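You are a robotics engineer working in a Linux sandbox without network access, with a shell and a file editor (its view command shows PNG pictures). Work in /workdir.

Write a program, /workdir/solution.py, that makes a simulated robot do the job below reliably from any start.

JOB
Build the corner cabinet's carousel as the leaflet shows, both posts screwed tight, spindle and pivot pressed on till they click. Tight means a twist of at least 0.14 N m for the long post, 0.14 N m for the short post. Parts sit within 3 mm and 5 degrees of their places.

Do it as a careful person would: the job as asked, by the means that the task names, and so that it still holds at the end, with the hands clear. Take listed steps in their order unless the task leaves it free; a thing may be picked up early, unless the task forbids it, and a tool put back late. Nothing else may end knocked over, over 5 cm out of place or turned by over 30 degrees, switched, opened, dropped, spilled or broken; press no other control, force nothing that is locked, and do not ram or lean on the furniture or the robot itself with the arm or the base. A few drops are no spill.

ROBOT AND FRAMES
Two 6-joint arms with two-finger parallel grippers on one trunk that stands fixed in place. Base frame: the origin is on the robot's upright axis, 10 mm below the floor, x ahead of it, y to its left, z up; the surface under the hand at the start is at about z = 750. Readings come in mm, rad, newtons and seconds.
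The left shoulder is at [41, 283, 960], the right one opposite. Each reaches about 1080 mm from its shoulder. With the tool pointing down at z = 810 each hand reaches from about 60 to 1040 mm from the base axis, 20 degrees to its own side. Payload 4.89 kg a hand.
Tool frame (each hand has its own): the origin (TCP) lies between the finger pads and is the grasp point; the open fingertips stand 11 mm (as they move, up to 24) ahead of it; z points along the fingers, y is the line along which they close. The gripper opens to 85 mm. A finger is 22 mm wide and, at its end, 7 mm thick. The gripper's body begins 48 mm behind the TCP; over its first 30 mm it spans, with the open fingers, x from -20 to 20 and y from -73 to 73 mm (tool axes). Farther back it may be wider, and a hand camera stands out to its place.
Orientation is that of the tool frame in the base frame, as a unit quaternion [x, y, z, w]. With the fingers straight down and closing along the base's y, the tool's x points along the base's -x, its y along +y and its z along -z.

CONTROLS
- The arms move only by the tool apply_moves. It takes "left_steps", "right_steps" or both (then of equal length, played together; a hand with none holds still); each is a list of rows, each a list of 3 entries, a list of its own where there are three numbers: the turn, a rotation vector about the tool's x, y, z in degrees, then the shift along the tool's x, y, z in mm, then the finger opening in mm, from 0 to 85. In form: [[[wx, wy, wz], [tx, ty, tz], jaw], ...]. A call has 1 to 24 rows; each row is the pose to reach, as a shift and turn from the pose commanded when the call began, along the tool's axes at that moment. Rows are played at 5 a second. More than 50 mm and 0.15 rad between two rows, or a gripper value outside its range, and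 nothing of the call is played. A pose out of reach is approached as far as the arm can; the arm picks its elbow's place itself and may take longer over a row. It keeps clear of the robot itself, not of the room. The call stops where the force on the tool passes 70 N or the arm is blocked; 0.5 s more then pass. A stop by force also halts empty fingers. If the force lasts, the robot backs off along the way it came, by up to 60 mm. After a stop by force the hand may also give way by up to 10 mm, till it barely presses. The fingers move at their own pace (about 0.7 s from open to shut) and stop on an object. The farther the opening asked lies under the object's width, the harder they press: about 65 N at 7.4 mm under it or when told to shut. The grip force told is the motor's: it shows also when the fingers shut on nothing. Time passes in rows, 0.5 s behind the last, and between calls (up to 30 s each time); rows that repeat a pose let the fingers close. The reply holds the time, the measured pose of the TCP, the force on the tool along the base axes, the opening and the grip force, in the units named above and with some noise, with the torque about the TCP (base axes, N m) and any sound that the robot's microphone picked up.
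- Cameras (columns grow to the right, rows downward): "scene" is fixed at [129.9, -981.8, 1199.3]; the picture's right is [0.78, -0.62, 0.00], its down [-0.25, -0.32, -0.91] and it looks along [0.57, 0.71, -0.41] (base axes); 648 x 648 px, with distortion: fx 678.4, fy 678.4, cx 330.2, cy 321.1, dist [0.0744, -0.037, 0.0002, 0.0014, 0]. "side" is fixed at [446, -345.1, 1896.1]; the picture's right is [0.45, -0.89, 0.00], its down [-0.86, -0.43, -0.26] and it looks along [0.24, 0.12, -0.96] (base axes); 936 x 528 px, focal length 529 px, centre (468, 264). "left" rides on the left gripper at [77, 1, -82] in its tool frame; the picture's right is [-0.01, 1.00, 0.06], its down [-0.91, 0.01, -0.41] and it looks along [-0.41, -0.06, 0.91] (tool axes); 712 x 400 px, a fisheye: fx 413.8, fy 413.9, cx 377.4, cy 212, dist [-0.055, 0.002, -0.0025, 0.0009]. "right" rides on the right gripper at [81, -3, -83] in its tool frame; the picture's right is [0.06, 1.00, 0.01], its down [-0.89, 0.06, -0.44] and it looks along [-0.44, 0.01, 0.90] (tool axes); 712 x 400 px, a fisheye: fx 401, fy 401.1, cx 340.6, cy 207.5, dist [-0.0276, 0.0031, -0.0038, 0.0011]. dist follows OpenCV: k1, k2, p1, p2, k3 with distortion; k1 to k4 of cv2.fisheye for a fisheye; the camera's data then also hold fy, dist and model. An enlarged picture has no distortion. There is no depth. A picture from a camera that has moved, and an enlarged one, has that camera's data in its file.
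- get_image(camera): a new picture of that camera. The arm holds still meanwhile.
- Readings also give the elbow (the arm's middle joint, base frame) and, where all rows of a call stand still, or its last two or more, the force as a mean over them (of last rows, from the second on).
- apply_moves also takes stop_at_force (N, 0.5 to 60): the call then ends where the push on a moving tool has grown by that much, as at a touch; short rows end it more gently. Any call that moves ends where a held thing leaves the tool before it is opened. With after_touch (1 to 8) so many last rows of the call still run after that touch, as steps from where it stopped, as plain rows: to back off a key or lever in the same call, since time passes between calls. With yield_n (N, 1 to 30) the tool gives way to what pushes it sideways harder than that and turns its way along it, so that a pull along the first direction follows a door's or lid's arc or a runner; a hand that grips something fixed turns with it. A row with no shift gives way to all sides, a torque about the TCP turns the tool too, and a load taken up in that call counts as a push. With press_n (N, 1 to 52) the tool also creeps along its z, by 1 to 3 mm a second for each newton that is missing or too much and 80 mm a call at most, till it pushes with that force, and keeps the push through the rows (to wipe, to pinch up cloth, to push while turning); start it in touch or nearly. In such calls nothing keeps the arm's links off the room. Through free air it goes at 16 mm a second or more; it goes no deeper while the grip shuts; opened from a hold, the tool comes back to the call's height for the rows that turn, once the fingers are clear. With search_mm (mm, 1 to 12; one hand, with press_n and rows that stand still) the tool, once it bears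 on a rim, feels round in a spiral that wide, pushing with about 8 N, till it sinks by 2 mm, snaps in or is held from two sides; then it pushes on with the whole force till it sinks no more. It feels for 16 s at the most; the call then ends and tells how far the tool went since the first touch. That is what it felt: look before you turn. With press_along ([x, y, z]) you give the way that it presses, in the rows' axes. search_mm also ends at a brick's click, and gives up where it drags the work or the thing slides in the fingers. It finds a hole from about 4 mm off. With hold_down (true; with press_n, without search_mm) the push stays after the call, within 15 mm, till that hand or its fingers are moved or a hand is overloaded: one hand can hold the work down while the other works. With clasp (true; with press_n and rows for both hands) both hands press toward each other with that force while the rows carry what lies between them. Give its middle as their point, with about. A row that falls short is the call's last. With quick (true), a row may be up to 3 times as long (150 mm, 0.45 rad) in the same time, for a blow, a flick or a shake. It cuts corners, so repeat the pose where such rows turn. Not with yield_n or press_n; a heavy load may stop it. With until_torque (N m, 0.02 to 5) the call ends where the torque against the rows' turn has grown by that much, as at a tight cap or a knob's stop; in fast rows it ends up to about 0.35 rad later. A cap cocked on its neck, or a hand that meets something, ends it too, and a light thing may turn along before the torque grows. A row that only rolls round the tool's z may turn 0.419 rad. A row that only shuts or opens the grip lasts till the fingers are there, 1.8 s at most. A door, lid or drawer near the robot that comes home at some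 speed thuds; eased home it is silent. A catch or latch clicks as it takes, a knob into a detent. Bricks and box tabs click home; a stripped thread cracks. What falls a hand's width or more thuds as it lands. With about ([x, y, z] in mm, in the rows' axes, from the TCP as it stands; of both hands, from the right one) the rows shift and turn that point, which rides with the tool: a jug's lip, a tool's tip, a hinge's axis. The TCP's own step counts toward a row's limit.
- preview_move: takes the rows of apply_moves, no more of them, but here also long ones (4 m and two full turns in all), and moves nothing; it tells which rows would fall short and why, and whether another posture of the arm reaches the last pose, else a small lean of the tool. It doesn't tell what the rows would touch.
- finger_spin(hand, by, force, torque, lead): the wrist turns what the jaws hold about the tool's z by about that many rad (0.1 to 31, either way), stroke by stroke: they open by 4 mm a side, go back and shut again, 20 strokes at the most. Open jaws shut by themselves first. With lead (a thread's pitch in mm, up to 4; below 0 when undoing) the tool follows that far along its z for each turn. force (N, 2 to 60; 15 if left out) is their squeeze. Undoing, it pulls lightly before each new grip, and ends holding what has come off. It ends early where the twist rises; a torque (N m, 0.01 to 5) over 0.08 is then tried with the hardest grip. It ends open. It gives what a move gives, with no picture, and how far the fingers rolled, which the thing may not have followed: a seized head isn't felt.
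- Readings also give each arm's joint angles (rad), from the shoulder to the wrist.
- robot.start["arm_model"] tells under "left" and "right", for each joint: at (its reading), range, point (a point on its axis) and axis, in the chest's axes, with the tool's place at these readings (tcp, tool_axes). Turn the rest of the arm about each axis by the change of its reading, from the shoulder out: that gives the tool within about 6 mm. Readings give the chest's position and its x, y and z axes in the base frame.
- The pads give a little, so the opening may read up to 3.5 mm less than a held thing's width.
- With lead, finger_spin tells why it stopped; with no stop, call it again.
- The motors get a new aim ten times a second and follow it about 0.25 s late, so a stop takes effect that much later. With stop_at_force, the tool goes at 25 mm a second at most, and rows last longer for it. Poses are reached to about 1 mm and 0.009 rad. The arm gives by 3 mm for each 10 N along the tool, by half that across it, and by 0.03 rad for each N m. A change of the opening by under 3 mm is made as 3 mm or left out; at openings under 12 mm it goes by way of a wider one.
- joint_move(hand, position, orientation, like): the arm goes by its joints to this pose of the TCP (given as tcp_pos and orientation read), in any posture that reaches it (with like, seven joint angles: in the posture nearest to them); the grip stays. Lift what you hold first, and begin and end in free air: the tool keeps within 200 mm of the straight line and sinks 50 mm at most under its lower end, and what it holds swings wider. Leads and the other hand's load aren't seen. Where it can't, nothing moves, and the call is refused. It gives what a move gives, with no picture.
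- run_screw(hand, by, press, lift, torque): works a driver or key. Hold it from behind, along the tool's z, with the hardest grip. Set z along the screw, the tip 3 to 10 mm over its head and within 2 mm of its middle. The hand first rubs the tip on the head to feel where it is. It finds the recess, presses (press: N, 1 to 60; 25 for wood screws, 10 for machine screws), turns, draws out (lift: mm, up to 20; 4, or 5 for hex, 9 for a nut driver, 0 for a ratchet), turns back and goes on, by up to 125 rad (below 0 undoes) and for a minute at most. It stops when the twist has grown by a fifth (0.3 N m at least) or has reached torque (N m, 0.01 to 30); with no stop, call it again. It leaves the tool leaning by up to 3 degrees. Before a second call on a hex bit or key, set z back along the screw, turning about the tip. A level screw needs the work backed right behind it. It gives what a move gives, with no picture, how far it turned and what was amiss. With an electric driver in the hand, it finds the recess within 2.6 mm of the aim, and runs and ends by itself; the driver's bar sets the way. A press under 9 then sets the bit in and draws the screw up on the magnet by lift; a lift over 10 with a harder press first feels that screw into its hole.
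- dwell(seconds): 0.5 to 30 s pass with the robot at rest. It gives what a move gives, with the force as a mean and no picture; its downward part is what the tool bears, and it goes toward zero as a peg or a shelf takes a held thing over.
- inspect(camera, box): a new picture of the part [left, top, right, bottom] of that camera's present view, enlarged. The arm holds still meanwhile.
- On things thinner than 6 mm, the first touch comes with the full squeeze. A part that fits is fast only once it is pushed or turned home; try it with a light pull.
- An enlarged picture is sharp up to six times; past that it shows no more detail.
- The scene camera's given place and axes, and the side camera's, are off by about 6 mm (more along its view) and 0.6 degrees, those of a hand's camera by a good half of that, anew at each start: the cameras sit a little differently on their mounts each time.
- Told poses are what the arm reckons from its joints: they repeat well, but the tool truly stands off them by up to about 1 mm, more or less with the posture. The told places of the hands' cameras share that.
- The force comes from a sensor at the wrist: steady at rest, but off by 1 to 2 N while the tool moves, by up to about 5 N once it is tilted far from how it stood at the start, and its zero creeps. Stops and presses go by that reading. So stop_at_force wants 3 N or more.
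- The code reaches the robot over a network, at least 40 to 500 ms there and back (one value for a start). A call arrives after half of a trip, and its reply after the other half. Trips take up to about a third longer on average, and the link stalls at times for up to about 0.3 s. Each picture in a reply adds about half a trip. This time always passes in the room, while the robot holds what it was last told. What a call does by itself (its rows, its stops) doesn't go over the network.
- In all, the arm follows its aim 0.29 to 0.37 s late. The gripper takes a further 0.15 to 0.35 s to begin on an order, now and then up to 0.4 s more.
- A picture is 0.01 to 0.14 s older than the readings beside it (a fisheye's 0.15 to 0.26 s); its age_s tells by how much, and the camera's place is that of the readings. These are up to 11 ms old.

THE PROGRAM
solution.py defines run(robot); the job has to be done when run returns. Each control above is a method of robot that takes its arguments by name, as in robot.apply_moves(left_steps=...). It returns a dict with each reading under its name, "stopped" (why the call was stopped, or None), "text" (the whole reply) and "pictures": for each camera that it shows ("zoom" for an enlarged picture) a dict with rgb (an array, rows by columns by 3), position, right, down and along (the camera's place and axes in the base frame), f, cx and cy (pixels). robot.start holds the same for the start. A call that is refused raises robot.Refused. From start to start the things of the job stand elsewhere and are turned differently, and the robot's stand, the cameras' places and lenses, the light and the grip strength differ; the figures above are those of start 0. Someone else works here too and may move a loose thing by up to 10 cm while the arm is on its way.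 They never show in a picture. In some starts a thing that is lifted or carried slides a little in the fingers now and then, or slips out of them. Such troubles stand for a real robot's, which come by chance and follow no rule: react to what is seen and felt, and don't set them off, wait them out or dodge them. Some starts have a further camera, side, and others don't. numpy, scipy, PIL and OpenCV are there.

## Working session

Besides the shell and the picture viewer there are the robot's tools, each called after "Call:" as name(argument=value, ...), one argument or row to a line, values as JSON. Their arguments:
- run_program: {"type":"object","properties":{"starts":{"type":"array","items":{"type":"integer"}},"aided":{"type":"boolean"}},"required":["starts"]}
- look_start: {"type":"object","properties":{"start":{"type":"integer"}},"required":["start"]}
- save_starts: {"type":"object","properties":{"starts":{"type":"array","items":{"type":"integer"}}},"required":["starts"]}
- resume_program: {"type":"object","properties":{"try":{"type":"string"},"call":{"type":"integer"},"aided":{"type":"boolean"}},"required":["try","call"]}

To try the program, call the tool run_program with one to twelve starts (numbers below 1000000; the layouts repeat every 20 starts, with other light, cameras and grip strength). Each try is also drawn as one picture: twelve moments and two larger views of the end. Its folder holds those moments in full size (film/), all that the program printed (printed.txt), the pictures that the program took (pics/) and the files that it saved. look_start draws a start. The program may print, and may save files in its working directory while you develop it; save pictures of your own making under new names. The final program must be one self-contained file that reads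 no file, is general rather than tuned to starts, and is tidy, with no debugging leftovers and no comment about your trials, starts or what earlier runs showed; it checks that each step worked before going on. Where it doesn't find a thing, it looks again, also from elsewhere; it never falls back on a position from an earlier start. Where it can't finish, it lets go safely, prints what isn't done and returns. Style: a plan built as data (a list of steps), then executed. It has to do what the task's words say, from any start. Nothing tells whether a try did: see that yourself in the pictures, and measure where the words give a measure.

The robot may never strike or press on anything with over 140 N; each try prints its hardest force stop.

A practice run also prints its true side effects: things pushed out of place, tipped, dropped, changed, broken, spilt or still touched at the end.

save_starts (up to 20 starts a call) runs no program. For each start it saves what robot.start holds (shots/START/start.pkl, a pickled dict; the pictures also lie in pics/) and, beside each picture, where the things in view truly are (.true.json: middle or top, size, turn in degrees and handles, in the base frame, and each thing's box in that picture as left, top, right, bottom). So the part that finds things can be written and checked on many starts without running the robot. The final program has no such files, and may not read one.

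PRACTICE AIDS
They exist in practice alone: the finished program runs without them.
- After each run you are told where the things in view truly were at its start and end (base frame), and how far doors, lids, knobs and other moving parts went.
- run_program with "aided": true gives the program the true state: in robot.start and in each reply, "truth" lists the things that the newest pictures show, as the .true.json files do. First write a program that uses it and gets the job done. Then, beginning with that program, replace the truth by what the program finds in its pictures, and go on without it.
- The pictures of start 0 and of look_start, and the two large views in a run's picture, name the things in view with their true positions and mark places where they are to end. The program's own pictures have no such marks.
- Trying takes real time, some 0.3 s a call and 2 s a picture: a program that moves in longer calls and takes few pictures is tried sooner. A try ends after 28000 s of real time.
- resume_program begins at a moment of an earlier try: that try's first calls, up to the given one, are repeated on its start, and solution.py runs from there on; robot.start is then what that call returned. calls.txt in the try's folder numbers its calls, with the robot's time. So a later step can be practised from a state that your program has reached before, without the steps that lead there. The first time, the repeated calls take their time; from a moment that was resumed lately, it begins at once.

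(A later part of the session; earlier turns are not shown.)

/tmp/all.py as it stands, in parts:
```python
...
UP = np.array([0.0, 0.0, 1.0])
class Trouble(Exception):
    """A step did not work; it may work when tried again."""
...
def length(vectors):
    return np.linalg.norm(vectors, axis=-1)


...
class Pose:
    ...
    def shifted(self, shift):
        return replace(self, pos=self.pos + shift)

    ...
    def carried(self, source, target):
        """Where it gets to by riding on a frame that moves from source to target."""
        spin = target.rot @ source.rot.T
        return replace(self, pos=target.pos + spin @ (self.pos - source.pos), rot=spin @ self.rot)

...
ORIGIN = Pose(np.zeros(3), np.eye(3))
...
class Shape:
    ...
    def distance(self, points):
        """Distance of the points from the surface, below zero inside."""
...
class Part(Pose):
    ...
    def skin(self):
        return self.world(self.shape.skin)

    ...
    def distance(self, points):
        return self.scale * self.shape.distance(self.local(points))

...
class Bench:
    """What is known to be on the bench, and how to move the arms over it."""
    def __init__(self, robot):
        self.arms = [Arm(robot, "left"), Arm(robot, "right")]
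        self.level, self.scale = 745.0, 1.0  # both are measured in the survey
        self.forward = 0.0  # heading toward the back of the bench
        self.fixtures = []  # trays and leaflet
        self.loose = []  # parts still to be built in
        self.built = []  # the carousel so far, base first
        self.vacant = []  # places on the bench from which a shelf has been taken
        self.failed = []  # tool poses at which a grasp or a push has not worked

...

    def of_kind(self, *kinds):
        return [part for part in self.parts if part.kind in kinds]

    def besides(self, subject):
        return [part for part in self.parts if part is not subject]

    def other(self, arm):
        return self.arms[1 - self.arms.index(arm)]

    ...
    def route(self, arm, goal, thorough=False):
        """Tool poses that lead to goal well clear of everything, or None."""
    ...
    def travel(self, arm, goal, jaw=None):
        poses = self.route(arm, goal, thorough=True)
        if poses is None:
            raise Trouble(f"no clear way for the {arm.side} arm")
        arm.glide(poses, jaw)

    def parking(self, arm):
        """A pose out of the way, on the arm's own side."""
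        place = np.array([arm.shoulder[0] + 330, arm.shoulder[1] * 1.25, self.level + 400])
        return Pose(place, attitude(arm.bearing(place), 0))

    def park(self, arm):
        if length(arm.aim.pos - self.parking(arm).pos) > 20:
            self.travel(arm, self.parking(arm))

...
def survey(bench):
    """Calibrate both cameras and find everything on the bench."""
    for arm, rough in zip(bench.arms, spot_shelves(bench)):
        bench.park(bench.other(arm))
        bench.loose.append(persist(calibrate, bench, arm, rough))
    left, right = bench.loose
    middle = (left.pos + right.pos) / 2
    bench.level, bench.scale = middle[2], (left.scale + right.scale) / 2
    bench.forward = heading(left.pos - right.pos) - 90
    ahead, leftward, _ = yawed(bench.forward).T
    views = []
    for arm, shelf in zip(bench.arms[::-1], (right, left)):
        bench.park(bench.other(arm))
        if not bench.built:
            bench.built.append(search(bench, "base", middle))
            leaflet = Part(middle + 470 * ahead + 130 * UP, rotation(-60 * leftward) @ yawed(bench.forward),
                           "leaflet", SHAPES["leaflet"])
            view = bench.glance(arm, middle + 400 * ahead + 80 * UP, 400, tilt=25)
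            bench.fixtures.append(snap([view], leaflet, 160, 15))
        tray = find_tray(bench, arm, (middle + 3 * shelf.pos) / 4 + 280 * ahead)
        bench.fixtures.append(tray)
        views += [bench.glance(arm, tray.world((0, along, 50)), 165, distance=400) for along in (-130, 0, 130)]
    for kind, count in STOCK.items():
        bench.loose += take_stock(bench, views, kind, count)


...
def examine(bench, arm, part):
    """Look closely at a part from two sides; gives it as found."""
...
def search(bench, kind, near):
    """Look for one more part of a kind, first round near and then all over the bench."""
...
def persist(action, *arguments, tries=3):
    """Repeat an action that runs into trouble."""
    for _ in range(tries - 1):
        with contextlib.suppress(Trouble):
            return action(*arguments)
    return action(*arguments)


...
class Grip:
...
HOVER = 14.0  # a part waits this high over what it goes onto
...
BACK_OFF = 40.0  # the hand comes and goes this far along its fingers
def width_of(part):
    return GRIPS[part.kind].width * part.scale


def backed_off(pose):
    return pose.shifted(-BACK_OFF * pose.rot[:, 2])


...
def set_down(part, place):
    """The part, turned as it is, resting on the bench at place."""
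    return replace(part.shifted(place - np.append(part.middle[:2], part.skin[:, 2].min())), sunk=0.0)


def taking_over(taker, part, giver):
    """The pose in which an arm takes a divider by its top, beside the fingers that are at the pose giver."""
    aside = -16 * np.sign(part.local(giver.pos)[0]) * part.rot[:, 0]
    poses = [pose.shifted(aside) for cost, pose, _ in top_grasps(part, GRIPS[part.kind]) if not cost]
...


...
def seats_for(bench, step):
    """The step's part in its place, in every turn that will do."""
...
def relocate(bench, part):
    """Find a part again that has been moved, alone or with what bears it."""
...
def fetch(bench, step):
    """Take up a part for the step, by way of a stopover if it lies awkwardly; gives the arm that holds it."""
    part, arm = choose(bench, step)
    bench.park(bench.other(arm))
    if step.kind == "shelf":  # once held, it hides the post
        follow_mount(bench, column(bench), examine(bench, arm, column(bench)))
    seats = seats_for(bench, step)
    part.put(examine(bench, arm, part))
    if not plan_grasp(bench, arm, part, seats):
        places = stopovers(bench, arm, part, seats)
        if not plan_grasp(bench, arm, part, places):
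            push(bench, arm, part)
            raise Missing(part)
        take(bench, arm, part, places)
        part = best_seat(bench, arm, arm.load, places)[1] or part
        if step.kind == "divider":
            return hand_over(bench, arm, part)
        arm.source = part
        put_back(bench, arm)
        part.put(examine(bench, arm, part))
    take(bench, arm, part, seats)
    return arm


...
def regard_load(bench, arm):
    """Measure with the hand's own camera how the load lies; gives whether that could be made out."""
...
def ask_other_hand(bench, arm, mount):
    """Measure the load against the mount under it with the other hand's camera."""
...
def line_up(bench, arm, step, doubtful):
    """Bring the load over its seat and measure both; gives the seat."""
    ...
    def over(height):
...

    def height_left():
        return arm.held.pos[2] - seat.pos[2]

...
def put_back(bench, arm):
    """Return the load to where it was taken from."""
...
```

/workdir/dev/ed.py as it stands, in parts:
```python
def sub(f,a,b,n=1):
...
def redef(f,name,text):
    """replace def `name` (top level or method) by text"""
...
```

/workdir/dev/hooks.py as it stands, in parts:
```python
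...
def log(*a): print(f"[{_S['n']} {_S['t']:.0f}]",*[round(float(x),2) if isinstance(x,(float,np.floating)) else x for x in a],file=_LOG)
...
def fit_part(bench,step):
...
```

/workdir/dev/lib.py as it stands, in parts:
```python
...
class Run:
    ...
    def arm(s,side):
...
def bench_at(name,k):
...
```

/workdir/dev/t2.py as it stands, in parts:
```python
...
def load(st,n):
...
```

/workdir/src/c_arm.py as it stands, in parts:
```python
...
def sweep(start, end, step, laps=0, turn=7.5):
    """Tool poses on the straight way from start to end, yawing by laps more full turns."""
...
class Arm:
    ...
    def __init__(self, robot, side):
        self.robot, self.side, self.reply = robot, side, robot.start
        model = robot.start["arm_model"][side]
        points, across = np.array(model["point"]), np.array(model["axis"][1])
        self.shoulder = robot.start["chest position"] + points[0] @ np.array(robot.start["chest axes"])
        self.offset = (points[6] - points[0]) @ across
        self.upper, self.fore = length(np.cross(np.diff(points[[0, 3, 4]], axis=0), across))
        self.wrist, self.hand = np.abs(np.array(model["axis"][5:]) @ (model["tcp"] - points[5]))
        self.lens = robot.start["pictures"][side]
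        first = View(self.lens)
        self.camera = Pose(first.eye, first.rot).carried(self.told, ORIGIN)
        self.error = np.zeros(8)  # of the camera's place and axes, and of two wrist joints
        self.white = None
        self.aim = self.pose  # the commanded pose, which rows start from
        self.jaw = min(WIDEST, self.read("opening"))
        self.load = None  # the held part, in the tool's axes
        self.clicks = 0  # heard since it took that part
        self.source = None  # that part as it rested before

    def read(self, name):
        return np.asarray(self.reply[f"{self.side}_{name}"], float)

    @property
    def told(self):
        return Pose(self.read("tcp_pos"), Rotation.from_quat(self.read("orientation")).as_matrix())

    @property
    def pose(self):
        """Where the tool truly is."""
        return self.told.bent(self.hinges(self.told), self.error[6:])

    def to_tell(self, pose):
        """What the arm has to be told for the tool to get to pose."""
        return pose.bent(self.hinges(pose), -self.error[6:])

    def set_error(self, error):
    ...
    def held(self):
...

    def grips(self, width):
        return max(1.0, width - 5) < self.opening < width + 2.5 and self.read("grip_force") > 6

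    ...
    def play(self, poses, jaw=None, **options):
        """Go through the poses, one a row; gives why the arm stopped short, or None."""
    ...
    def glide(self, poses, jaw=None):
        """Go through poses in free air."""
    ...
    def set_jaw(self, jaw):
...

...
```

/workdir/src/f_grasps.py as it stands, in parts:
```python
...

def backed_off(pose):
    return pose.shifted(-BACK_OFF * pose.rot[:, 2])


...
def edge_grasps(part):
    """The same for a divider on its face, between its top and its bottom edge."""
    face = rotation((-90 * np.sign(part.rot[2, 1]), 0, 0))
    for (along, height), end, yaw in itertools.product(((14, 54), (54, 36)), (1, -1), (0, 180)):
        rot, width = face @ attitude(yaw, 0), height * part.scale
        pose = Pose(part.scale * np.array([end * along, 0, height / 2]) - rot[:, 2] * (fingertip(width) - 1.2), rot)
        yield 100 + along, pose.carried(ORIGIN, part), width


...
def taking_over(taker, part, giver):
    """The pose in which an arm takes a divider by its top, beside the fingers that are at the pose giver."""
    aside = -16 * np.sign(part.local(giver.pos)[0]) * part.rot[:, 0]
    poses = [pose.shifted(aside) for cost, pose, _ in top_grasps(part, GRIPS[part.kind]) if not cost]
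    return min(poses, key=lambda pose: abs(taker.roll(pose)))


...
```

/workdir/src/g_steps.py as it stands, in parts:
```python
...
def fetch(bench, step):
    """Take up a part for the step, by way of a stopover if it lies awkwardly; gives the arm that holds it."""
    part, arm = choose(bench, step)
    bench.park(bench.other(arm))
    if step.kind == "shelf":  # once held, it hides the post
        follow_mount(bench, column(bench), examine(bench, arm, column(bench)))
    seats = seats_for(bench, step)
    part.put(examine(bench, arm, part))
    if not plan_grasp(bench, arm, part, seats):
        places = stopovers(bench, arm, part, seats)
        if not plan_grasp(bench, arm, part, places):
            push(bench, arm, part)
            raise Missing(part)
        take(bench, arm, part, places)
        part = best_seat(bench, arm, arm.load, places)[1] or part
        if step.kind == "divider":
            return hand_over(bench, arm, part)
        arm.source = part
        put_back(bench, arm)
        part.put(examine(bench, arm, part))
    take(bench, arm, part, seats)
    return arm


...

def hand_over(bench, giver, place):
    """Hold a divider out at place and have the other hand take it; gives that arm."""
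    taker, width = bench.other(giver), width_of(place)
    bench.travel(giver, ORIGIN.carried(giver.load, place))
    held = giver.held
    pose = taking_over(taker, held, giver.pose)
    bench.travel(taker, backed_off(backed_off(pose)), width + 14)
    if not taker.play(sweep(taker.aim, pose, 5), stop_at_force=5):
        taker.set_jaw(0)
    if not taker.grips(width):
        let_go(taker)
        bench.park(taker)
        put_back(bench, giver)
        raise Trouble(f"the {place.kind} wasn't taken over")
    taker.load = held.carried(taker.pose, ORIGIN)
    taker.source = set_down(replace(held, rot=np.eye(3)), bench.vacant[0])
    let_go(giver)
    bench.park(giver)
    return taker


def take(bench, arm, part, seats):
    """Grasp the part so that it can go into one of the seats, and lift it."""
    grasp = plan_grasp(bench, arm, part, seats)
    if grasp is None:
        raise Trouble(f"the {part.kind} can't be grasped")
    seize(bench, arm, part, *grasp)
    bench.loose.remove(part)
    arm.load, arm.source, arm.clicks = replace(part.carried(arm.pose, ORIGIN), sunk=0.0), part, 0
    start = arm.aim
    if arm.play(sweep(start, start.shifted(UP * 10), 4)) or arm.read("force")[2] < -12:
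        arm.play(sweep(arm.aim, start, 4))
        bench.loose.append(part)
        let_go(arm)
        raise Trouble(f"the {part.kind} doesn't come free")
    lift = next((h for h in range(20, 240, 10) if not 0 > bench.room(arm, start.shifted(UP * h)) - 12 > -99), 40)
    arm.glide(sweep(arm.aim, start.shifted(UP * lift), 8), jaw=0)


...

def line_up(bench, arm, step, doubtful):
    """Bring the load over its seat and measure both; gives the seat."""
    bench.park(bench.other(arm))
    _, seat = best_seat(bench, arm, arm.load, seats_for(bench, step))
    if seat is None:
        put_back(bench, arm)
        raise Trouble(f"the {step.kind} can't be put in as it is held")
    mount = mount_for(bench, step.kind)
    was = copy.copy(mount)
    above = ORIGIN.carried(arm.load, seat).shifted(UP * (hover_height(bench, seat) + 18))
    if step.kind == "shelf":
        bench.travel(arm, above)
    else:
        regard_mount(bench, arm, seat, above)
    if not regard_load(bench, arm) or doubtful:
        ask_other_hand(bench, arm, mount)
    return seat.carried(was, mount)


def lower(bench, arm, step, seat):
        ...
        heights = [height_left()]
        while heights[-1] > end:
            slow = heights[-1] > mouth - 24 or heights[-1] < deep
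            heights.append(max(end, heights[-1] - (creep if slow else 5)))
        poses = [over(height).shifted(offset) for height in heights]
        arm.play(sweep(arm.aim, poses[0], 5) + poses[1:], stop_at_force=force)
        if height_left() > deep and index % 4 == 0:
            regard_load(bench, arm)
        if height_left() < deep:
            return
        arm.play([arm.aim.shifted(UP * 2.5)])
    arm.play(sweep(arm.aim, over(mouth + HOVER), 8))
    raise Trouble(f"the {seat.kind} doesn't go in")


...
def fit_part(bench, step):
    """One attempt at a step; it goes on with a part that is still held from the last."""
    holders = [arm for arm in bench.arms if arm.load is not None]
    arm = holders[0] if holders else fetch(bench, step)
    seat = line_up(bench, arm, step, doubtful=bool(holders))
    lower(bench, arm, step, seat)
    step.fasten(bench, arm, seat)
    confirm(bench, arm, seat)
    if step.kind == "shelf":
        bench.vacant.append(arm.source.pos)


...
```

```bash
cd /workdir && cat dev/hooks.py dev/resume.py build.py dev/ed.py tr.sh ln.sh dev/lib.py
```

```text
# ---- dev hooks
import pickle, time, traceback
_LOG=open('log.txt','w',buffering=1); np.set_printoptions(suppress=True,precision=2,linewidth=220)
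_S=dict(n=0,t=0,truth=[],views=[])
def log(*a): print(f"[{_S['n']} {_S['t']:.0f}]",*[round(float(x),2) if isinstance(x,(float,np.floating)) else x for x in a],file=_LOG)
_call=Arm.call
def call(self,name,**k):
    r=_call(self,name,**k); _S['n']+=1; _S['t']=r.get('t',_S['t'])
    if r.get('truth'): _S['truth']=r['truth']
    if name=='inspect': _S['pic']=r['pictures']['zoom']
    else:
        rows=k.get(self.side+'_steps',[]); o={a:b for a,b in k.items() if not a.endswith('steps')}
        extra=[l for l in r['text'].split('\n') if not l.startswith(('left_','right_','chest','t:')) and 'joints allow' not in l]
        log(' ',self.side[0],len(rows),o or '',self.pose.pos,angles(self.pose).round(1),'F',self.read('force'),'T',self.read('ft_torque'),'o',self.read('opening'),self.read('grip_force'),(r['stopped'] or '').split('):')[-1][:40],[e[:150] for e in extra if e and not e.startswith('stopped in row')] or '')
    return r
Arm.call=call
_look=Arm.look
def look(self,*a,**k):
    v=_look(self,*a,**k); v.n=_S['n']; v.side=self.side; _S['view']=v
    _S['views'].append(dict(n=v.n,side=self.side,pose=(self.pose.pos,self.pose.rot),opening=self.opening,err=self.error,hinges=v.hinges,white=self.white,point=v.point,radius=v.radius,truth=_S['truth']))
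    return v
Arm.look=look
def plain(p): return dict(kind=p.kind,pos=p.pos,rot=p.rot,scale=p.scale,sunk=p.sunk)
def dump(bench,name='state.pkl',views=True):
    pickle.dump(dict(level=bench.level,scale=bench.scale,forward=bench.forward,views=_S['views'] if views else [],n=_S['n'],start=_S.get('start'),
        **{k:[plain(p) for p in getattr(bench,k)] for k in('fixtures','loose','built')},
        arms=[dict(err=a.error,white=a.white) for a in bench.arms]),open(name,'wb'))
_NAMES={'shelf':'carousel shelf','base':'carousel base','divider':'shelf divider','bearing':'thrust bearing','lock ring':'lock ring','sleeve':'spacer sleeve'}
def vs_truth(p):
    T=[t for t in _S['truth'] if t['name']==_NAMES.get(p.kind)]
    if not T: return ''
    t=min(T,key=lambda t:length(t['centre']-p.middle))
    return f"err {(p.middle-t['centre']).round(1)} yaw {wrap(heading(p.rot[:,0])-t['yaw'],90) if p.shape.period else 0:.1f} tilt {t['tilt']}"
_rate=rate; _take=take_stock
def rate(*a):
    x=_rate(*a); _S['rated'].append(x); return x
def take_stock(bench,views,kind,count,stages=2):
    _S['rated']=A=[]; t=time.process_time(); f=_take(bench,views,kind,count,stages)
    log('STOCK',kind,[round(a,2) for a,p in A if p in f],'next %.2f'%max([a for a,p in A if all(q.distance(p.middle)>18 for q in f)]+[0]),'%.0fs'%(time.process_time()-t),[(p.middle.round(),'up' if p.upright else 'LYING') for p in f[:2]] if count<3 else '')
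    return f
_Trouble_init=Trouble.__init__
def _ti(self,*a): Exception.__init__(self,*a); log('TROUBLE',*a)
Trouble.__init__=_ti
import os
def _draw(view,part,tag):
    img=(255*(np.clip(view.rgb,0,255)/255)**.75).astype(np.uint8)
    for u in view.project(part.world(view.outline(part)[0])): cv2.circle(img,tuple((u*16).round().astype(int)),10,(255,0,255),-1,cv2.LINE_AA,4)
    cv2.imwrite(f'fit_{view.n:04d}_{tag}.jpg'.replace(' ','_'),img[...,::-1],[cv2.IMWRITE_JPEG_QUALITY,80])
def rel(a,b): return f"d {(a.pos-b.pos).round(1)} r {rotation_vector(a.rot@b.rot.T).round(1)}"
_pin=pinpoint
def pinpoint(views,part,*a):
    s,p=_pin(views,part,*a); log('PIN',p.kind,np.array([v.support(p) for v in views]),p.pos.round(1),rel(p,part),vs_truth(p))
    for v in views: _draw(v,p,p.kind)
    return s,p
_fl=fit_load
def fit_load(views,held,tool,slid):
    s,p=_fl(views,held,tool,slid); _S['fl'].append(round(s,2)); _S['flv']=views; return s,p
def _held(fn,tag):
    def f(bench,arm,*a):
        _S['fl']=[]; was=arm.held; r=fn(bench,arm,*a); p=arm.held
        log(tag,p.kind,_S['fl'],rel(p,was),vs_truth(p),'SLID' if length(p.pos-was.pos)>2.5 or r is False else '')
        for v in _S['flv']: _draw(v,p,'held')
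        return r
    return f
regard_load=_held(regard_load,'HELD'); ask_other_hand=_held(ask_other_hand,'OTHER')
_fit_part=fit_part
def fit_part(bench,step):
    k=len(bench.built)-1; log('STEP',k,step.kind,'cpu %.0f'%time.process_time()); _S['bench']=bench
    if not os.path.exists(f'state_{k}.pkl'): dump(bench,f'state_{k}.pkl',False)
    _fit_part(bench,step)
_pg=plan_grasp
def plan_grasp(bench,arm,part,seats):
    t=time.process_time(); g=_pg(bench,arm,part,seats)
    if sys._getframe(1).f_code.co_name=='take': log('GRASP',arm.side,g and f'roll {arm.roll(g[0]):.0f} tilt {angles(g[0])[1]:.0f} o {g[1]:.0f}','%.1fs'%(time.process_time()-t))
    return g
import sys
def restore(robot,st):
    class R: start=st.get('start') or pickle.load(open('/workdir/shots/7/start.pkl','rb'))
    for v in R.start['pictures'].values(): v['rgb']=np.zeros(v['rgb'].shape[:2]+(3,),np.uint8)
    b=Bench(R)
    for v in R.start['pictures'].values(): v['rgb']=v['rgb'][...,:0]
    pass; _S['start']=R.start; _S['n']=st['n']
    for a in b.arms: a.robot=robot; a.reply=robot.start; a.aim=a.pose; a.jaw=a.opening
    b.level,b.scale,b.forward=st['level'],st['scale'],st['forward']
    for k in('fixtures','loose','built'): setattr(b,k,[Part(p['pos'],p['rot'],p['kind'],SHAPES[p['kind']],p['scale'],p['sunk']) for p in st[k]])
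    for a,d in zip(b.arms,st['arms']): a.set_error(d['err']); a.white=d['white']
    _S['bench']=b; return b
_run=run
def run(robot):
    _S['start']={**robot.start,'pictures':{k:{**v,'rgb':np.zeros(v['rgb'].shape[:2]+(0,))} for k,v in robot.start['pictures'].items()}}
    try: _run(robot)
    except Exception: log(traceback.format_exc()); print('failed')
    if 'bench' in _S: dump(_S['bench'])
def run(robot):
    name,k0,k1=open('/workdir/dev/resume.txt').read().split()
    b=restore(robot,pickle.load(open(f'/workdir/runs/{name}/state_{k0}.pkl','rb')))
    try:
        for step in PLAN[int(k0):int(k1)]: persist(carry_out,b,step,tries=4)
        print('done')
    except Exception: log(traceback.format_exc()); print('failed')
    withdraw(b); dump(b)
import sys,glob
s=''.join(open(f).read() for f in sorted(glob.glob('src/*.py')))
for extra in sys.argv[1:]: s+='\n\n'+open(f'dev/{extra}.py').read()
compile(s,'solution.py','exec')
open('solution.py','w').write(s); print(len(s.splitlines()),'lines')
def sub(f,a,b,n=1):
    f=find(f); s=open(f).read(); assert a in s,(f,a); open(f,'w').write(s.replace(a,b,n))
def find(f):
    import glob
    return f if '/' in f else glob.glob(f'/workdir/src/{f}_*.py')[0]
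def redef(f,name,text):
    """replace def `name` (top level or method) by text"""
    import ast
    f=find(f); s=open(f).read(); L=s.split('\n')
    n=[n for n in ast.walk(ast.parse(s)) if isinstance(n,(ast.FunctionDef,ast.ClassDef)) and n.name==name]; assert len(n)==1,(name,len(n)); n=n[0]
    a=min([n.lineno]+[d.lineno for d in n.decorator_list])-1; b=n.end_lineno
    if not text:
        while b<len(L) and not L[b]: b+=1
    open(f,'w').write('\n'.join(L[:a]+(text.strip('\n').split('\n') if text else [])+L[b:]))
#!/bin/bash
# tr.sh runprefix : troubles, sounds and slides only
for d in runs/$1*; do echo "== $d $(tail -1 $d/printed.txt | cut -c1-70)"; awk '/STEP/{s=$4" "$5} /TROUBLE|SLID|OTHER|Error|heard: [^s]/{print "   step",s,":",(length($0)>170?substr($0,1,11) ".." substr($0,length($0)-120):$0)}' $d/log.txt | head -${2:-8}; done
#!/bin/bash
# ln.sh run from to [width]
awk -F'[][ ]' -v a=$2 -v b=$3 '$2>=a && $2<=b' runs/$1/log.txt | sed -E 's/ T \[[^]]*\]//; s/array//g; s/  +/ /g; s/the force on the tool changed by as muc/FORCE/' | cut -c1-${4:-190}
import glob,pickle,sys,time,json,os
_s=''.join(open(f).read() for f in sorted(glob.glob('/workdir/src/*.py')))
open('/tmp/all.py','w').write(_s)
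exec(compile(_s,'/tmp/all.py','exec'))
np.set_printoptions(suppress=True,precision=2,linewidth=200)
def draw(img,view,part,col,txt=''):
    P,_=view.outline(part)
    for u in view.project(part.world(P)): cv2.circle(img,tuple((u*16).round().astype(int)),8,col,-1,cv2.LINE_AA,4)
    if txt: cv2.putText(img,txt,tuple(np.clip(view.project(part.top),-999,999).astype(int)+[8,0]),0,.4,col,1,cv2.LINE_AA)
def onz(v,uv,z):
    d=v.rot@np.r_[(np.array(uv)-v.centre)/v.focal,1]; return v.eye+d*(z-v.eye[2])/d[2]
def montage(ims,cols,name='pics/a.png',w=None):
    if w: ims=[cv2.resize(i,(w,i.shape[0]*w//i.shape[1]),interpolation=cv2.INTER_AREA) for i in ims]
    while len(ims)%cols: ims=ims+[ims[0]*0]
    cv2.imwrite('/workdir/'+name,np.vstack([np.hstack(ims[i:i+cols]) for i in range(0,len(ims),cols)])[...,::-1])
class Run:
    def __init__(s,name):
        s.dir='/workdir/runs/'+name; s.st=pickle.load(open(s.dir+'/state.pkl','rb'))
        s.files=sorted(glob.glob(s.dir+'/pics/*_zoom.png'),key=lambda f:int(os.path.basename(f).split('_')[0])); s.meta=s.st['views']
        s.level,s.scale=s.st['level'],s.st['scale']
        s.parts=[mk(p) for k in('fixtures','loose','built') for p in s.st[k]]
    def view(s,i,blockers=()):
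        m=s.meta[i]; pic=json.load(open(s.files[i][:-3]+'json')); pic['rgb']=cv2.imread(s.files[i])[...,::-1].copy()
        f=Part(m['pose'][0],m['pose'][1],'fingers',fingers(round(m['opening'])))
        white=s.st['arms'][m['side']=='right']['white']
        v=View(pic,[f,*blockers],white,m.get('point'),m.get('radius'),m.get('hinges') or s.arm(m['side']).hinges(Pose(*m['pose']))).corrected(s.st['arms'][m['side']=='right']['err']); v.img=pic['rgb']; v.meta=m; return v
    def arm(s,side):
        if not hasattr(s,'b'): s.b=fake_bench(s)
        return s.b.arms[side=='right']
    def model(s,kind,pos,rot=np.eye(3),sunk=0): return Part(np.array(pos,float),rot,kind,SHAPES[kind],s.scale,sunk)
def mk(p): return Part(p['pos'],p['rot'],p['kind'],SHAPES[p['kind']],p['scale'],p['sunk'])
class Bent(Part):
    """part whose radii / heights (and for ribs |u|,|v|) can be perturbed: d = {(axis,value):delta}"""
    d={}
    def world(s,P):
        P=np.array(P,float)
        if P.ndim==2 and s.d:
            Q=P.copy(); r=length(P[:,:2]); a=np.abs(P[:,:2]); big=a.argmax(1); i=np.arange(len(P))
            for (ax,val),dv in s.d.items():
                if ax=='r': m=abs(r-val)<.004; Q[m,:2]+=P[m,:2]/val*dv
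                if ax=='z': Q[abs(P[:,2]-val)<.004,2]+=dv
                if ax in 'uv':
                    c=big if ax=='u' else 1-big; m=abs(a[i,c]-val)<1e-6; Q[i[m],c[m]]+=np.sign(P[i[m],c[m]])*dv
                if ax in 'xy':
                    c='xy'.index(ax); m=abs(a[:,c]-val)<1e-6; Q[m,c]+=np.sign(P[m,c])*dv
            P=Q
        return Part.world(s,P)
def bent(p,keys,x):
    b=Bent(p.pos,p.rot,p.kind,p.shape,p.scale,p.sunk); b.d=dict(zip(keys,x)); return b
def true_scale(n):
    from tr import truth
    T=truth(n%20); a=[t['size'][0] for t in T if t['name']=='carousel shelf'][0]; b=[t['size'][0] for t in T if t['name']=='carousel base'][0]
    return (max((a-.5)/280,(b-.5)/200)+min((a+.5)/280,(b+.5)/200))/2

def fake_bench(r):
    class R: start=pickle.load(open('/workdir/shots/%d/start.pkl'%(int(r.dir.split('start')[1].split('_')[0])%20),'rb'))
    b=Bench(R); b.level,b.scale,b.forward=r.level,r.scale,r.st['forward']
    for k in('fixtures','loose','built'): setattr(b,k,[mk(p) for p in r.st[k]])
    return b
def bench_at(name,k):
    st=pickle.load(open(f'/workdir/runs/{name}/state_{k}.pkl','rb'))
    class R: start=st['start']
    for v in R.start['pictures'].values(): v['rgb']=np.zeros(v['rgb'].shape[:2]+(3,),np.uint8)
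    b=Bench(R); b.level,b.scale,b.forward=st['level'],st['scale'],st['forward']
    for k in('fixtures','loose','built'): setattr(b,k,[mk(p) for p in st[k]])
    for a in b.arms: a.aim=b.parking(a)
    return b
```

```bash
cd /workdir && ./ln.sh 017_start43 271 276; echo; ./ln.sh 017_start47 533 538; echo; grep -n "TROUBLE" runs/017_start58/log.txt runs/016_start33/log.txt | head; grep -h "left the tool" runs/01[67]_*/log.txt | cut -c1-200 | head
```

```text
[271 714] r 8 {'stop_at_force': 6} [ 840.28 -262.04 795.01] [31. -0. 0.] F [-1.5 -0.1 -1.2] o 14.8 0.0 
[272 716] r 2 [ 840.28 -262.04 795.11] [31. -0. 0.] F [-1.4 -0.1 -0.6] o 4.1 73.0 
[273 718] r 3 [ 840.38 -262.04 804.61] [31. -0. 0.] F [-0.4 0. -1.8] o 4.1 73.0 
[274 719] r 3 [ 840.78 -261.94 824.11] [31. -0. 0.] F [-1.4 0.1 -1.5] o 4.1 73.0 
[275 721] r 13 [ 839.08 -262.84 904.21] [31.5 0.2 -0. ] F [-1.2 0.1 -0.8] o 0.0 61.9 the held thing left the tool; the comma 
[275 721] TROUBLE the divider is not where it was
[276 723] r 2 [ 839.28 -262.84 904.11] [31.5 0. -0.1] F [-1.4 0.1 -1. ] o 85.2 0.0 

[533 1369] r 8 {'stop_at_force': 6} [779.96 -70.39 794.77] [ 6.8 -0.1 0.1] F [-0.4 -1. 0.4] o 14.8 0.1 
[534 1371] r 2 [780.46 -69.39 794.47] [ 6.8 -0.1 0.1] F [-0.4 -1.2 0.5] o 4.0 56.4 
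[535 1373] r 3 [779.56 -69.49 804.07] [ 6.7 -0.1 -0. ] F [ 0.2 -1.8 -0.2] o 4.0 55.6 
[536 1374] r 3 [780.16 -69.69 824.07] [ 6.7 -0.1 0.1] F [-0.5 -0.3 -0.6] o 4.0 55.7 
[537 1378] r 24 [ 763.86 -72.99 1113.47] [5.8 0.1 0.1] F [ 0.1 -1. -0.3] o 0.0 46.9 the held thing left the tool; the comma ['heard: thud']
[537 1378] TROUBLE the divider is not where it was
[538 1380] r 2 [ 763.66 -72.99 1113.67] [5.8 0.2 0.1] F [-0.3 -0.9 0.3] o 85.2 0.0 

runs/017_start58/log.txt:123:[141 356] TROUBLE the left arm was stopped: stopped in row 5 (left hand): the held thing left the tool; the commanded pose is now the measured one
runs/017_start58/log.txt:126:[142 360] TROUBLE the bearing is not where it was
runs/017_start58/log.txt:436:[467 1176] TROUBLE the bearing is not where it was
runs/016_start33/log.txt:439:[470 1322] TROUBLE the shelf is not where it was
runs/016_start33/log.txt:608:[644 1869] TROUBLE the spindle is not where it was
[470 1322]   l 24  [575.67  78.89 956.3 ] [-51.2  40.1  -0.3] F [-0.2 -1.6 -0.1] T [ 0.17 -0.05  0.15] o 0.0 4.3  the held thing left the tool; the comma 
[644 1869]   r 17  [ 509.65 -668.89  896.39] [-69.4  15.2   0.1] F [ 0.2 -0.3  0.6] T [0.1  0.05 0.  ] o 0.0 30.2  the held thing left the tool; the comma ['heard: thud']
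[275 721]   r 13  [ 839.08 -262.84  904.21] [31.5  0.2 -0. ] F [-1.2  0.1 -0.8] T [-0.02 -0.16  0.  ] o 0.0 61.9  the held thing left the tool; the comma 
[537 1378]   r 24  [ 763.86  -72.99 1113.47] [5.8 0.1 0.1] F [ 0.1 -1.  -0.3] T [ 0.11 -0.02  0.02] o 0.0 46.9  the held thing left the tool; the comma ['heard: thud']
[143 358]   l 21  [ 685.08  349.33 1011.13] [-0.  39.9  0.3] F [ 1.4 -1.1 -0.8] T [0.09 0.07 0.1 ] o 0.0 1.7  the held thing left the tool; the comma 
[141 356]   l 21  [634.18 384.42 942.1 ] [12.2 40.2 -0.2] F [-0.1  1.2 -0.3] T [-0.14 -0.01 -0.09] o 20.0 1.8  the held thing left the tool; the comma ['heard: thud']
[141 356] TROUBLE the left arm was stopped: stopped in row 5 (left hand): the held thing left the tool; the commanded pose is now the measured one
```

```bash
cd /workdir && cat dev/t25.py; ls runs | tail -30; du -sh runs; df -h /workdir | tail -1
```

```text
exec(open('/workdir/dev/lib.py').read())
for name,k,kind,src,n0 in (('017_start43',6,'divider',(840,-263,741),280),('017_start63',0,'long post',(827,274,741),101),('017_start47',14,'divider',(780,-70,741),542)):
    r=Run(name); b=bench_at(name,k); b.loose.remove(min(b.loose,key=lambda p:length(p.pos-src)))
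    I=[i for i,m in enumerate(r.meta) if m['n']<=n0][-2:]; V=[r.view(i,b.parts) for i in I]
    SURE=.8; p,=take_stock(b,V,kind,1,3); b.loose.append(p); seats=seats_for(b,PLAN[k])
    for a in b.arms:
        for nm,f in (('direct',lambda:plan_grasp(b,a,p,seats)),('stop',lambda:plan_grasp(b,a,p,stopovers(b,a,p,seats))),('push',lambda:plan_push(b,a,p))):
            t=time.time(); g=f(); print(name,a.side,nm,'%.1fs'%(time.time()-t),g and (g[0].pos.round(),angles(g[0]).round(),round(a.roll(g[0])),(g[1].pos-g[0].pos).round() if nm=='push' else round(g[2])))
            if g and nm=='stop' and kind=='divider':
                load=p.carried(g[0],ORIGIN); pl=best_seat(b,a,load,stopovers(b,a,p,seats))[1]; gp=ORIGIN.carried(load,pl); o=b.other(a); tp=taking_over(o,pl,gp)
                A=a.balls(gp,62,None); B=o.balls(tp,18,None); a.aim=gp
                print('   meet',angles(gp),round(a.roll(gp)),angles(tp),round(o.roll(tp)),'gap %.1f'%(cdist(A[:,:3],B[:,:3])-A[:,3:]-B[:,3]).min(),[round(b.room(o,q,18)) for q in(tp,backed_off(tp),backed_off(backed_off(tp)))]); o.aim=tp; print('   giver back',[round(b.room(a,q,62)) for q in(backed_off(gp),backed_off(backed_off(gp)))]); a.aim=b.parking(a); o.aim=b.parking(o)
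015_start0
015_start1
015_start11
015_start12
015_start14
015_start18
015_start3
015_start5
016_start22
016_start24
016_start26
016_start29
016_start30
016_start33
016_start35
016_start36
016_start37
016_start39
017_start40
017_start41
017_start43
017_start45
017_start47
017_start48
017_start51
017_start52
017_start54
017_start58
017_start63
017_start72
5.0G	runs
/dev/vda        252G  6.5G   75G   8% /
```

```bash
cd /workdir && cat > /tmp/e1.py <<'EOF'
exec(open('dev/ed.py').read())
sub('f','((14, 54), (54, 36))','((20, 54), (54, 36))')
sub('f','aside = -16 *','aside = -20 *')
sub('f','''def backed_off(pose):
    return pose.shifted(-BACK_OFF * pose.rot[:, 2])''','''def backed_off(pose, times=1):
    return pose.shifted(-times * BACK_OFF * pose.rot[:, 2])''')
sub('g','backed_off(backed_off(pose))','backed_off(pose, 2)',5)
sub('c','''        self.source = None  # that part as it rested before
''','''        self.source = None  # that part as it rested before
        self.doubtful = False  # whether that part may lie otherwise in the fingers than thought
''')
sub('c','''    def grips(self, width):''','''    def take_on(self, part, source, doubtful):
        """Note that the fingers now hold the part."""
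        self.load = replace(part.carried(self.pose, ORIGIN), sunk=0.0)
        self.clicks, self.source, self.doubtful = 0, source, doubtful

    def grips(self, width):''')
redef('g','hand_over','''
def hand_over(bench, giver, place):
    """Hold a divider out at place and have the other hand take it; gives that arm."""
    taker, width = bench.other(giver), width_of(place)
    bench.travel(giver, ORIGIN.carried(giver.load, place))
    pose = taking_over(taker, giver.held, giver.pose)
    bench.travel(taker, backed_off(pose, 2), width + 16)
    if not taker.play(sweep(taker.aim, pose, 5), stop_at_force=5):
        taker.set_jaw(0)
    if not taker.grips(width):
        let_go(taker, 2)
        bench.park(taker)
        put_back(bench, giver)
        raise Trouble(f"the {place.kind} wasn't taken over")
    taker.take_on(giver.held, set_down(replace(place, rot=np.eye(3)), bench.vacant[0]), doubtful=True)
    let_go(giver, 2)
    bench.park(giver)
    return taker
''')
sub('g','''    arm.load, arm.source, arm.clicks = replace(part.carried(arm.pose, ORIGIN), sunk=0.0), part, 0
''','''    arm.take_on(part, part, doubtful=part.askew)
''')
redef('g','let_go','''
def let_go(arm, times=1):
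    """Open the fingers and back off."""
    arm.load = None
    arm.set_jaw(max(15, arm.opening + 9))
    arm.glide(sweep(arm.aim, backed_off(arm.aim, times), 14))
''')
sub('g','def line_up(bench, arm, step, doubtful):','def line_up(bench, arm, step):')
sub('g','''    if not regard_load(bench, arm) or doubtful:
        ask_other_hand(bench, arm, mount)
''','''    if not regard_load(bench, arm) or arm.doubtful:
        ask_other_hand(bench, arm, mount)
''')
sub('g','line_up(bench, arm, step, doubtful=bool(holders))','line_up(bench, arm, step)')
sub('g','''        if height_left() < deep:
            return
        arm.play([arm.aim.shifted(UP * 2.5)])
    arm.play(sweep(arm.aim, over(mouth + HOVER), 8))
''','''        if step.kind.endswith("post") and height_left() < proud / 2:  # beside the stud, then
            break
        if height_left() < deep:
            return
        arm.play([arm.aim.shifted(UP * 2.5)])
    arm.play(sweep(arm.aim, over(mouth + HOVER), 8))
    arm.doubtful = True
''')
sub('g','tries=5','tries=8')
EOF
python3 /tmp/e1.py && python3 dev/t25.py
```

```text
017_start43 left direct 0.0s None
017_start43 left stop 0.0s None
017_start43 left push 0.4s None
017_start43 right direct 0.1s None
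017_start43 right stop 0.1s None
017_start43 right push 0.9s (array([ 866., -306.,  815.]), array([31., -0.,  0.]), 33, array([-49.,  81.,   0.]))
017_start63 left direct 0.7s None
017_start63 left stop 0.7s None
017_start63 left push 0.5s (array([706., -68., 790.]), array([25., -0.,  0.]), 53, array([-19.,  41.,   0.]))
017_start63 right direct 0.7s None
017_start63 right stop 0.7s None
017_start63 right push 0.5s (array([706., -68., 790.]), array([25., -0.,  0.]), 7, array([-19.,  41.,   0.]))
017_start47 left direct 0.0s None
017_start47 left stop 0.2s (array([599.,  20., 757.]), array([94.,  0.,  0.]), 119, 54)
   meet [  0.  -0. -45.] 18 [ 0. -0. 45.] -13 gap -0.0 [-1, 9, 39]
   giver back [2, 24]
017_start47 left push 0.5s (array([577.,  70., 761.]), array([19., -0.,  0.]), 41, array([ 15., -43.,   0.]))
017_start47 right direct 0.1s None
017_start47 right stop 0.1s None
017_start47 right push 1.1s None
```

```bash
cd /workdir && cat > /tmp/e2.py <<'EOF'
exec(open('dev/ed.py').read())
sub('f','((20, 54), (54, 36))','((22, 54), (54, 36))')
sub('f','aside = -20 *','aside = -22 *')
redef('g','carry_out','''
def retrieve(bench, step, lost):
    """Find a part that has left the fingers; gives whether it has fallen into its place."""
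    seat = min(seats_for(bench, step), key=lambda seat: length(seat.marks - lost.marks).max())
    if length((seat.pos - lost.pos)[:2]) < 15:
        with contextlib.suppress(Missing):
            found = examine(bench, max(bench.arms, key=lambda arm: -length(arm.aim.pos - seat.pos)),
                            seat.shifted(UP * step.proud))
            home = step.fasten is rest and length(found.pos - seat.pos) < 3
            (bench.built if home else bench.loose).append(found)
            return home
    bench.loose.append(search(bench, step.kind, lost.middle))
    return False


def carry_out(bench, step):
    """Do a step, finding again what has gone astray on the way."""
    try:
        fit_part(bench, step)
    except Missing as trouble:
        if trouble.part in bench.parts:
            relocate(bench, trouble.part)
        elif retrieve(bench, step, trouble.part):
            return
        raise
''')
sub('g','max(bench.arms, key=lambda arm: -length(arm.aim.pos - seat.pos))','min(bench.arms, key=lambda arm: length(arm.aim.pos - seat.pos))')
sub('g','''    if step.kind == "shelf":
        bench.vacant.append(arm.source.pos)
''','')
sub('d','''        self.vacant = []  # places on the bench from which a shelf has been taken
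''','''        self.clearings = []  # where the shelves lay at first
''')
sub('e','''    middle = (left.pos + right.pos) / 2
''','''    bench.clearings = [left.pos, right.pos]
    middle = (left.pos + right.pos) / 2
''')
sub('d','''    def of_kind(self''','''    @property
    def vacant(self):
        """Places on the bench with free room all round."""
        return [place for place in self.clearings if all(part.distance(place) > 80 for part in self.parts)]

    def of_kind(self''')
redef('g','withdraw','''
def unload(bench, arm):
    """Put what the arm holds back, or else onto whatever is under it."""
    with contextlib.suppress(Trouble):
        put_back(bench, arm)
    if arm.load is not None:
        arm.play(sweep(arm.aim, arm.aim.shifted(UP * (bench.level - arm.held.skin[:, 2].min())), 5), stop_at_force=5)
        let_go(arm)


def withdraw(bench):
    """Put down what is held and take the hands out of the way."""
    for arm in sorted(bench.arms, key=lambda arm: arm.load is not None):
        with contextlib.suppress(Trouble):
            if arm.load is not None:
                unload(bench, arm)
        with contextlib.suppress(Trouble):
            persist(bench.park, arm)
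''')
sub('dev/hooks.py',"level=bench.level,","level=bench.level,clearings=bench.clearings,")
sub('dev/hooks.py',"    for k in('fixtures','loose','built'): setattr(b,k,[Part","    b.clearings=st.get('clearings',[])\n    for k in('fixtures','loose','built'): setattr(b,k,[Part")
sub('dev/lib.py',"    for a in b.arms: a.aim=b.parking(a)","    b.clearings=[p['pos'] for p in pickle.load(open(f'/workdir/runs/{name}/state_0.pkl','rb'))['loose'] if p['kind']=='shelf']\n    for a in b.arms: a.aim=b.parking(a)")
EOF
python3 /tmp/e2.py && grep -n "vacant" src/*.py && python3 dev/t25.py | tail -8; python3 - <<'EOF'
exec(open('/workdir/dev/lib.py').read())
for d in sorted(glob.glob('/workdir/runs/01[67]_*')):
    n=os.path.basename(d); b=bench_at(n,0)
    print(n,[round(float(min(p.distance(c) for p in b.parts if p.kind!='shelf'))) for c in b.clearings],[round(float(length((c-b.built[0].pos)[:2]))) for c in b.clearings], b.built[0].pos.round(), [c[:2].round() for c in b.clearings])
EOF
```

```text
src/d_bench.py:26:    def vacant(self):
src/f_grasps.py:181:    A divider is held out to the other hand; other parts are laid on a vacant stretch of the bench.
src/f_grasps.py:189:    for place, turn in itertools.product(bench.vacant, range(0, 360, 30)):
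src/g_steps.py:126:    taker.take_on(giver.held, set_down(replace(place, rot=np.eye(3)), bench.vacant[0]), doubtful=True)
017_start47 left direct 0.0s None
017_start47 left stop 0.2s (array([599.,  22., 757.]), array([94.,  0.,  0.]), 119, 54)
   meet [  0.  -0. -45.] 18 [ 0. -0. 45.] -13 gap 3.1 [2, 12, 40]
   giver back [4, 26]
017_start47 left push 0.5s (array([577.,  70., 761.]), array([19., -0.,  0.]), 41, array([ 15., -43.,   0.]))
017_start47 right direct 0.1s None
017_start47 right stop 0.1s None
017_start47 right push 1.2s None
016_start22 [157, 173] [293, 275] [581. -81. 737.] [array([473., 191.]), array([ 592., -356.])]
016_start24 [213, 196] [333, 337] [573. -65. 742.] [array([561., 268.]), array([ 508., -396.])]
016_start26 [205, 224] [358, 371] [ 448. -227.  738.] [array([450., 131.]), array([ 364., -589.])]
016_start29 [183, 224] [279, 327] [ 509. -249.  743.] [array([599.,  14.]), array([ 445., -570.])]
016_start30 [224, 218] [348, 341] [ 602. -105.  737.] [array([559., 241.]), array([ 583., -445.])]
016_start33 [226, 174] [354, 430] [ 506. -272.  746.] [array([579.,  75.]), array([ 465., -699.])]
016_start35 [231, 188] [412, 334] [ 473. -206.  741.] [array([514., 204.]), array([ 353., -518.])]
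016_start36 [172, 214] [284, 433] [418. -96. 735.] [array([431., 187.]), array([ 433., -529.])]
016_start37 [229, 154] [337, 307] [662. -81. 730.] [array([545., 235.]), array([ 715., -383.])]
016_start39 [167, 168] [360, 330] [ 442. -254.  735.] [array([580.,  79.]), array([ 455., -584.])]
017_start40 [159, 202] [262, 338] [ 647. -164.  749.] [array([611.,  96.]), array([ 625., -501.])]
017_start41 [170, 171] [310, 288] [ 579. -119.  732.] [array([532., 188.]), array([ 645., -400.])]
017_start43 [227, 203] [352, 362] [ 616. -166.  737.] [array([482., 159.]), array([ 619., -528.])]
017_start45 [183, 191] [298, 320] [565.  26. 734.] [array([561., 324.]), array([ 622., -289.])]
017_start47 [193, 245] [327, 396] [ 462. -169.  736.] [array([484., 157.]), array([ 459., -565.])]
017_start48 [192, 175] [292, 368] [ 581. -240.  742.] [array([629.,  48.]), array([ 448., -584.])]
017_start51 [178, 197] [321, 444] [596. -20. 738.] [array([529., 295.]), array([ 706., -450.])]
017_start52 [164, 193] [297, 353] [538. -29. 744.] [array([472., 260.]), array([ 594., -378.])]
017_start54 [179, 163] [304, 341] [523.   6. 741.] [array([450., 302.]), array([ 628., -318.])]
017_start58 [190, 163] [292, 320] [444.  60. 746.] [array([396., 348.]), array([ 528., -248.])]
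017_start63 [227, 203] [352, 362] [ 616. -166.  737.] [array([482., 159.]), array([ 619., -528.])]
017_start72 [163, 192] [296, 352] [537. -29. 744.] [array([473., 260.]), array([ 594., -377.])]
```

```bash
cd /workdir && cat > /tmp/e3.py <<'EOF'
exec(open('dev/ed.py').read())
redef('d','vacant','''
    def vacant(self, subject):
        """Places on the bench with free room all round for subject."""
        return [place for place in self.clearings if all(part.distance(place) > 80 for part in self.besides(subject))]
''')
sub('f','bench.vacant,','bench.vacant(part),')
sub('g','''    taker.take_on(giver.held, set_down(replace(place, rot=np.eye(3)), bench.vacant[0]), doubtful=True)
''','''    refuge = set_down(replace(place, rot=np.eye(3)), (bench.vacant(place) or bench.clearings)[0])
    taker.take_on(giver.held, refuge, doubtful=True)
''')
EOF
python3 /tmp/e3.py
cat > dev/drops.py <<'EOF'
# ---- dev: forced drops
_travel=Bench.travel; _take2=take; _D=dict(armed=False,done=set())
_P=eval(open('/workdir/dev/drops.txt').read())
def take(bench,arm,part,seats):
    if 'rng' not in _D: _D['rng']=np.random.default_rng(int(abs(bench.level*1000+bench.scale*1e6)))
    _take2(bench,arm,part,seats); k=len(bench.built)
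    _D['armed']=k not in _D['done'] and _D['rng'].random()<_P.get(part.kind,_P['*']); _D['done'].add(k)
def travel(self,arm,goal,jaw=None):
    if _D['armed'] and arm.load is not None:
        _D['armed']=False; poses=self.route(arm,goal,True); n=max(1,int(len(poses)*_D['rng'].uniform(0.05,0.75)))
        arm.glide(poses[:n]); log('DROP',arm.load.kind,arm.held.pos.round())
        arm.play(poses[n:n+1]*2,arm.opening+8); arm.play([arm.aim]*5,0)
    _travel(self,arm,goal,jaw)
Bench.travel=travel
EOF
echo "{'*':0.45,'divider':0.25}" > dev/drops.txt
sed -i 's#/TROUBLE|SLID#/DROP|TROUBLE|SLID#' tr.sh
python3 build.py hooks
```

```text
2077 lines
```

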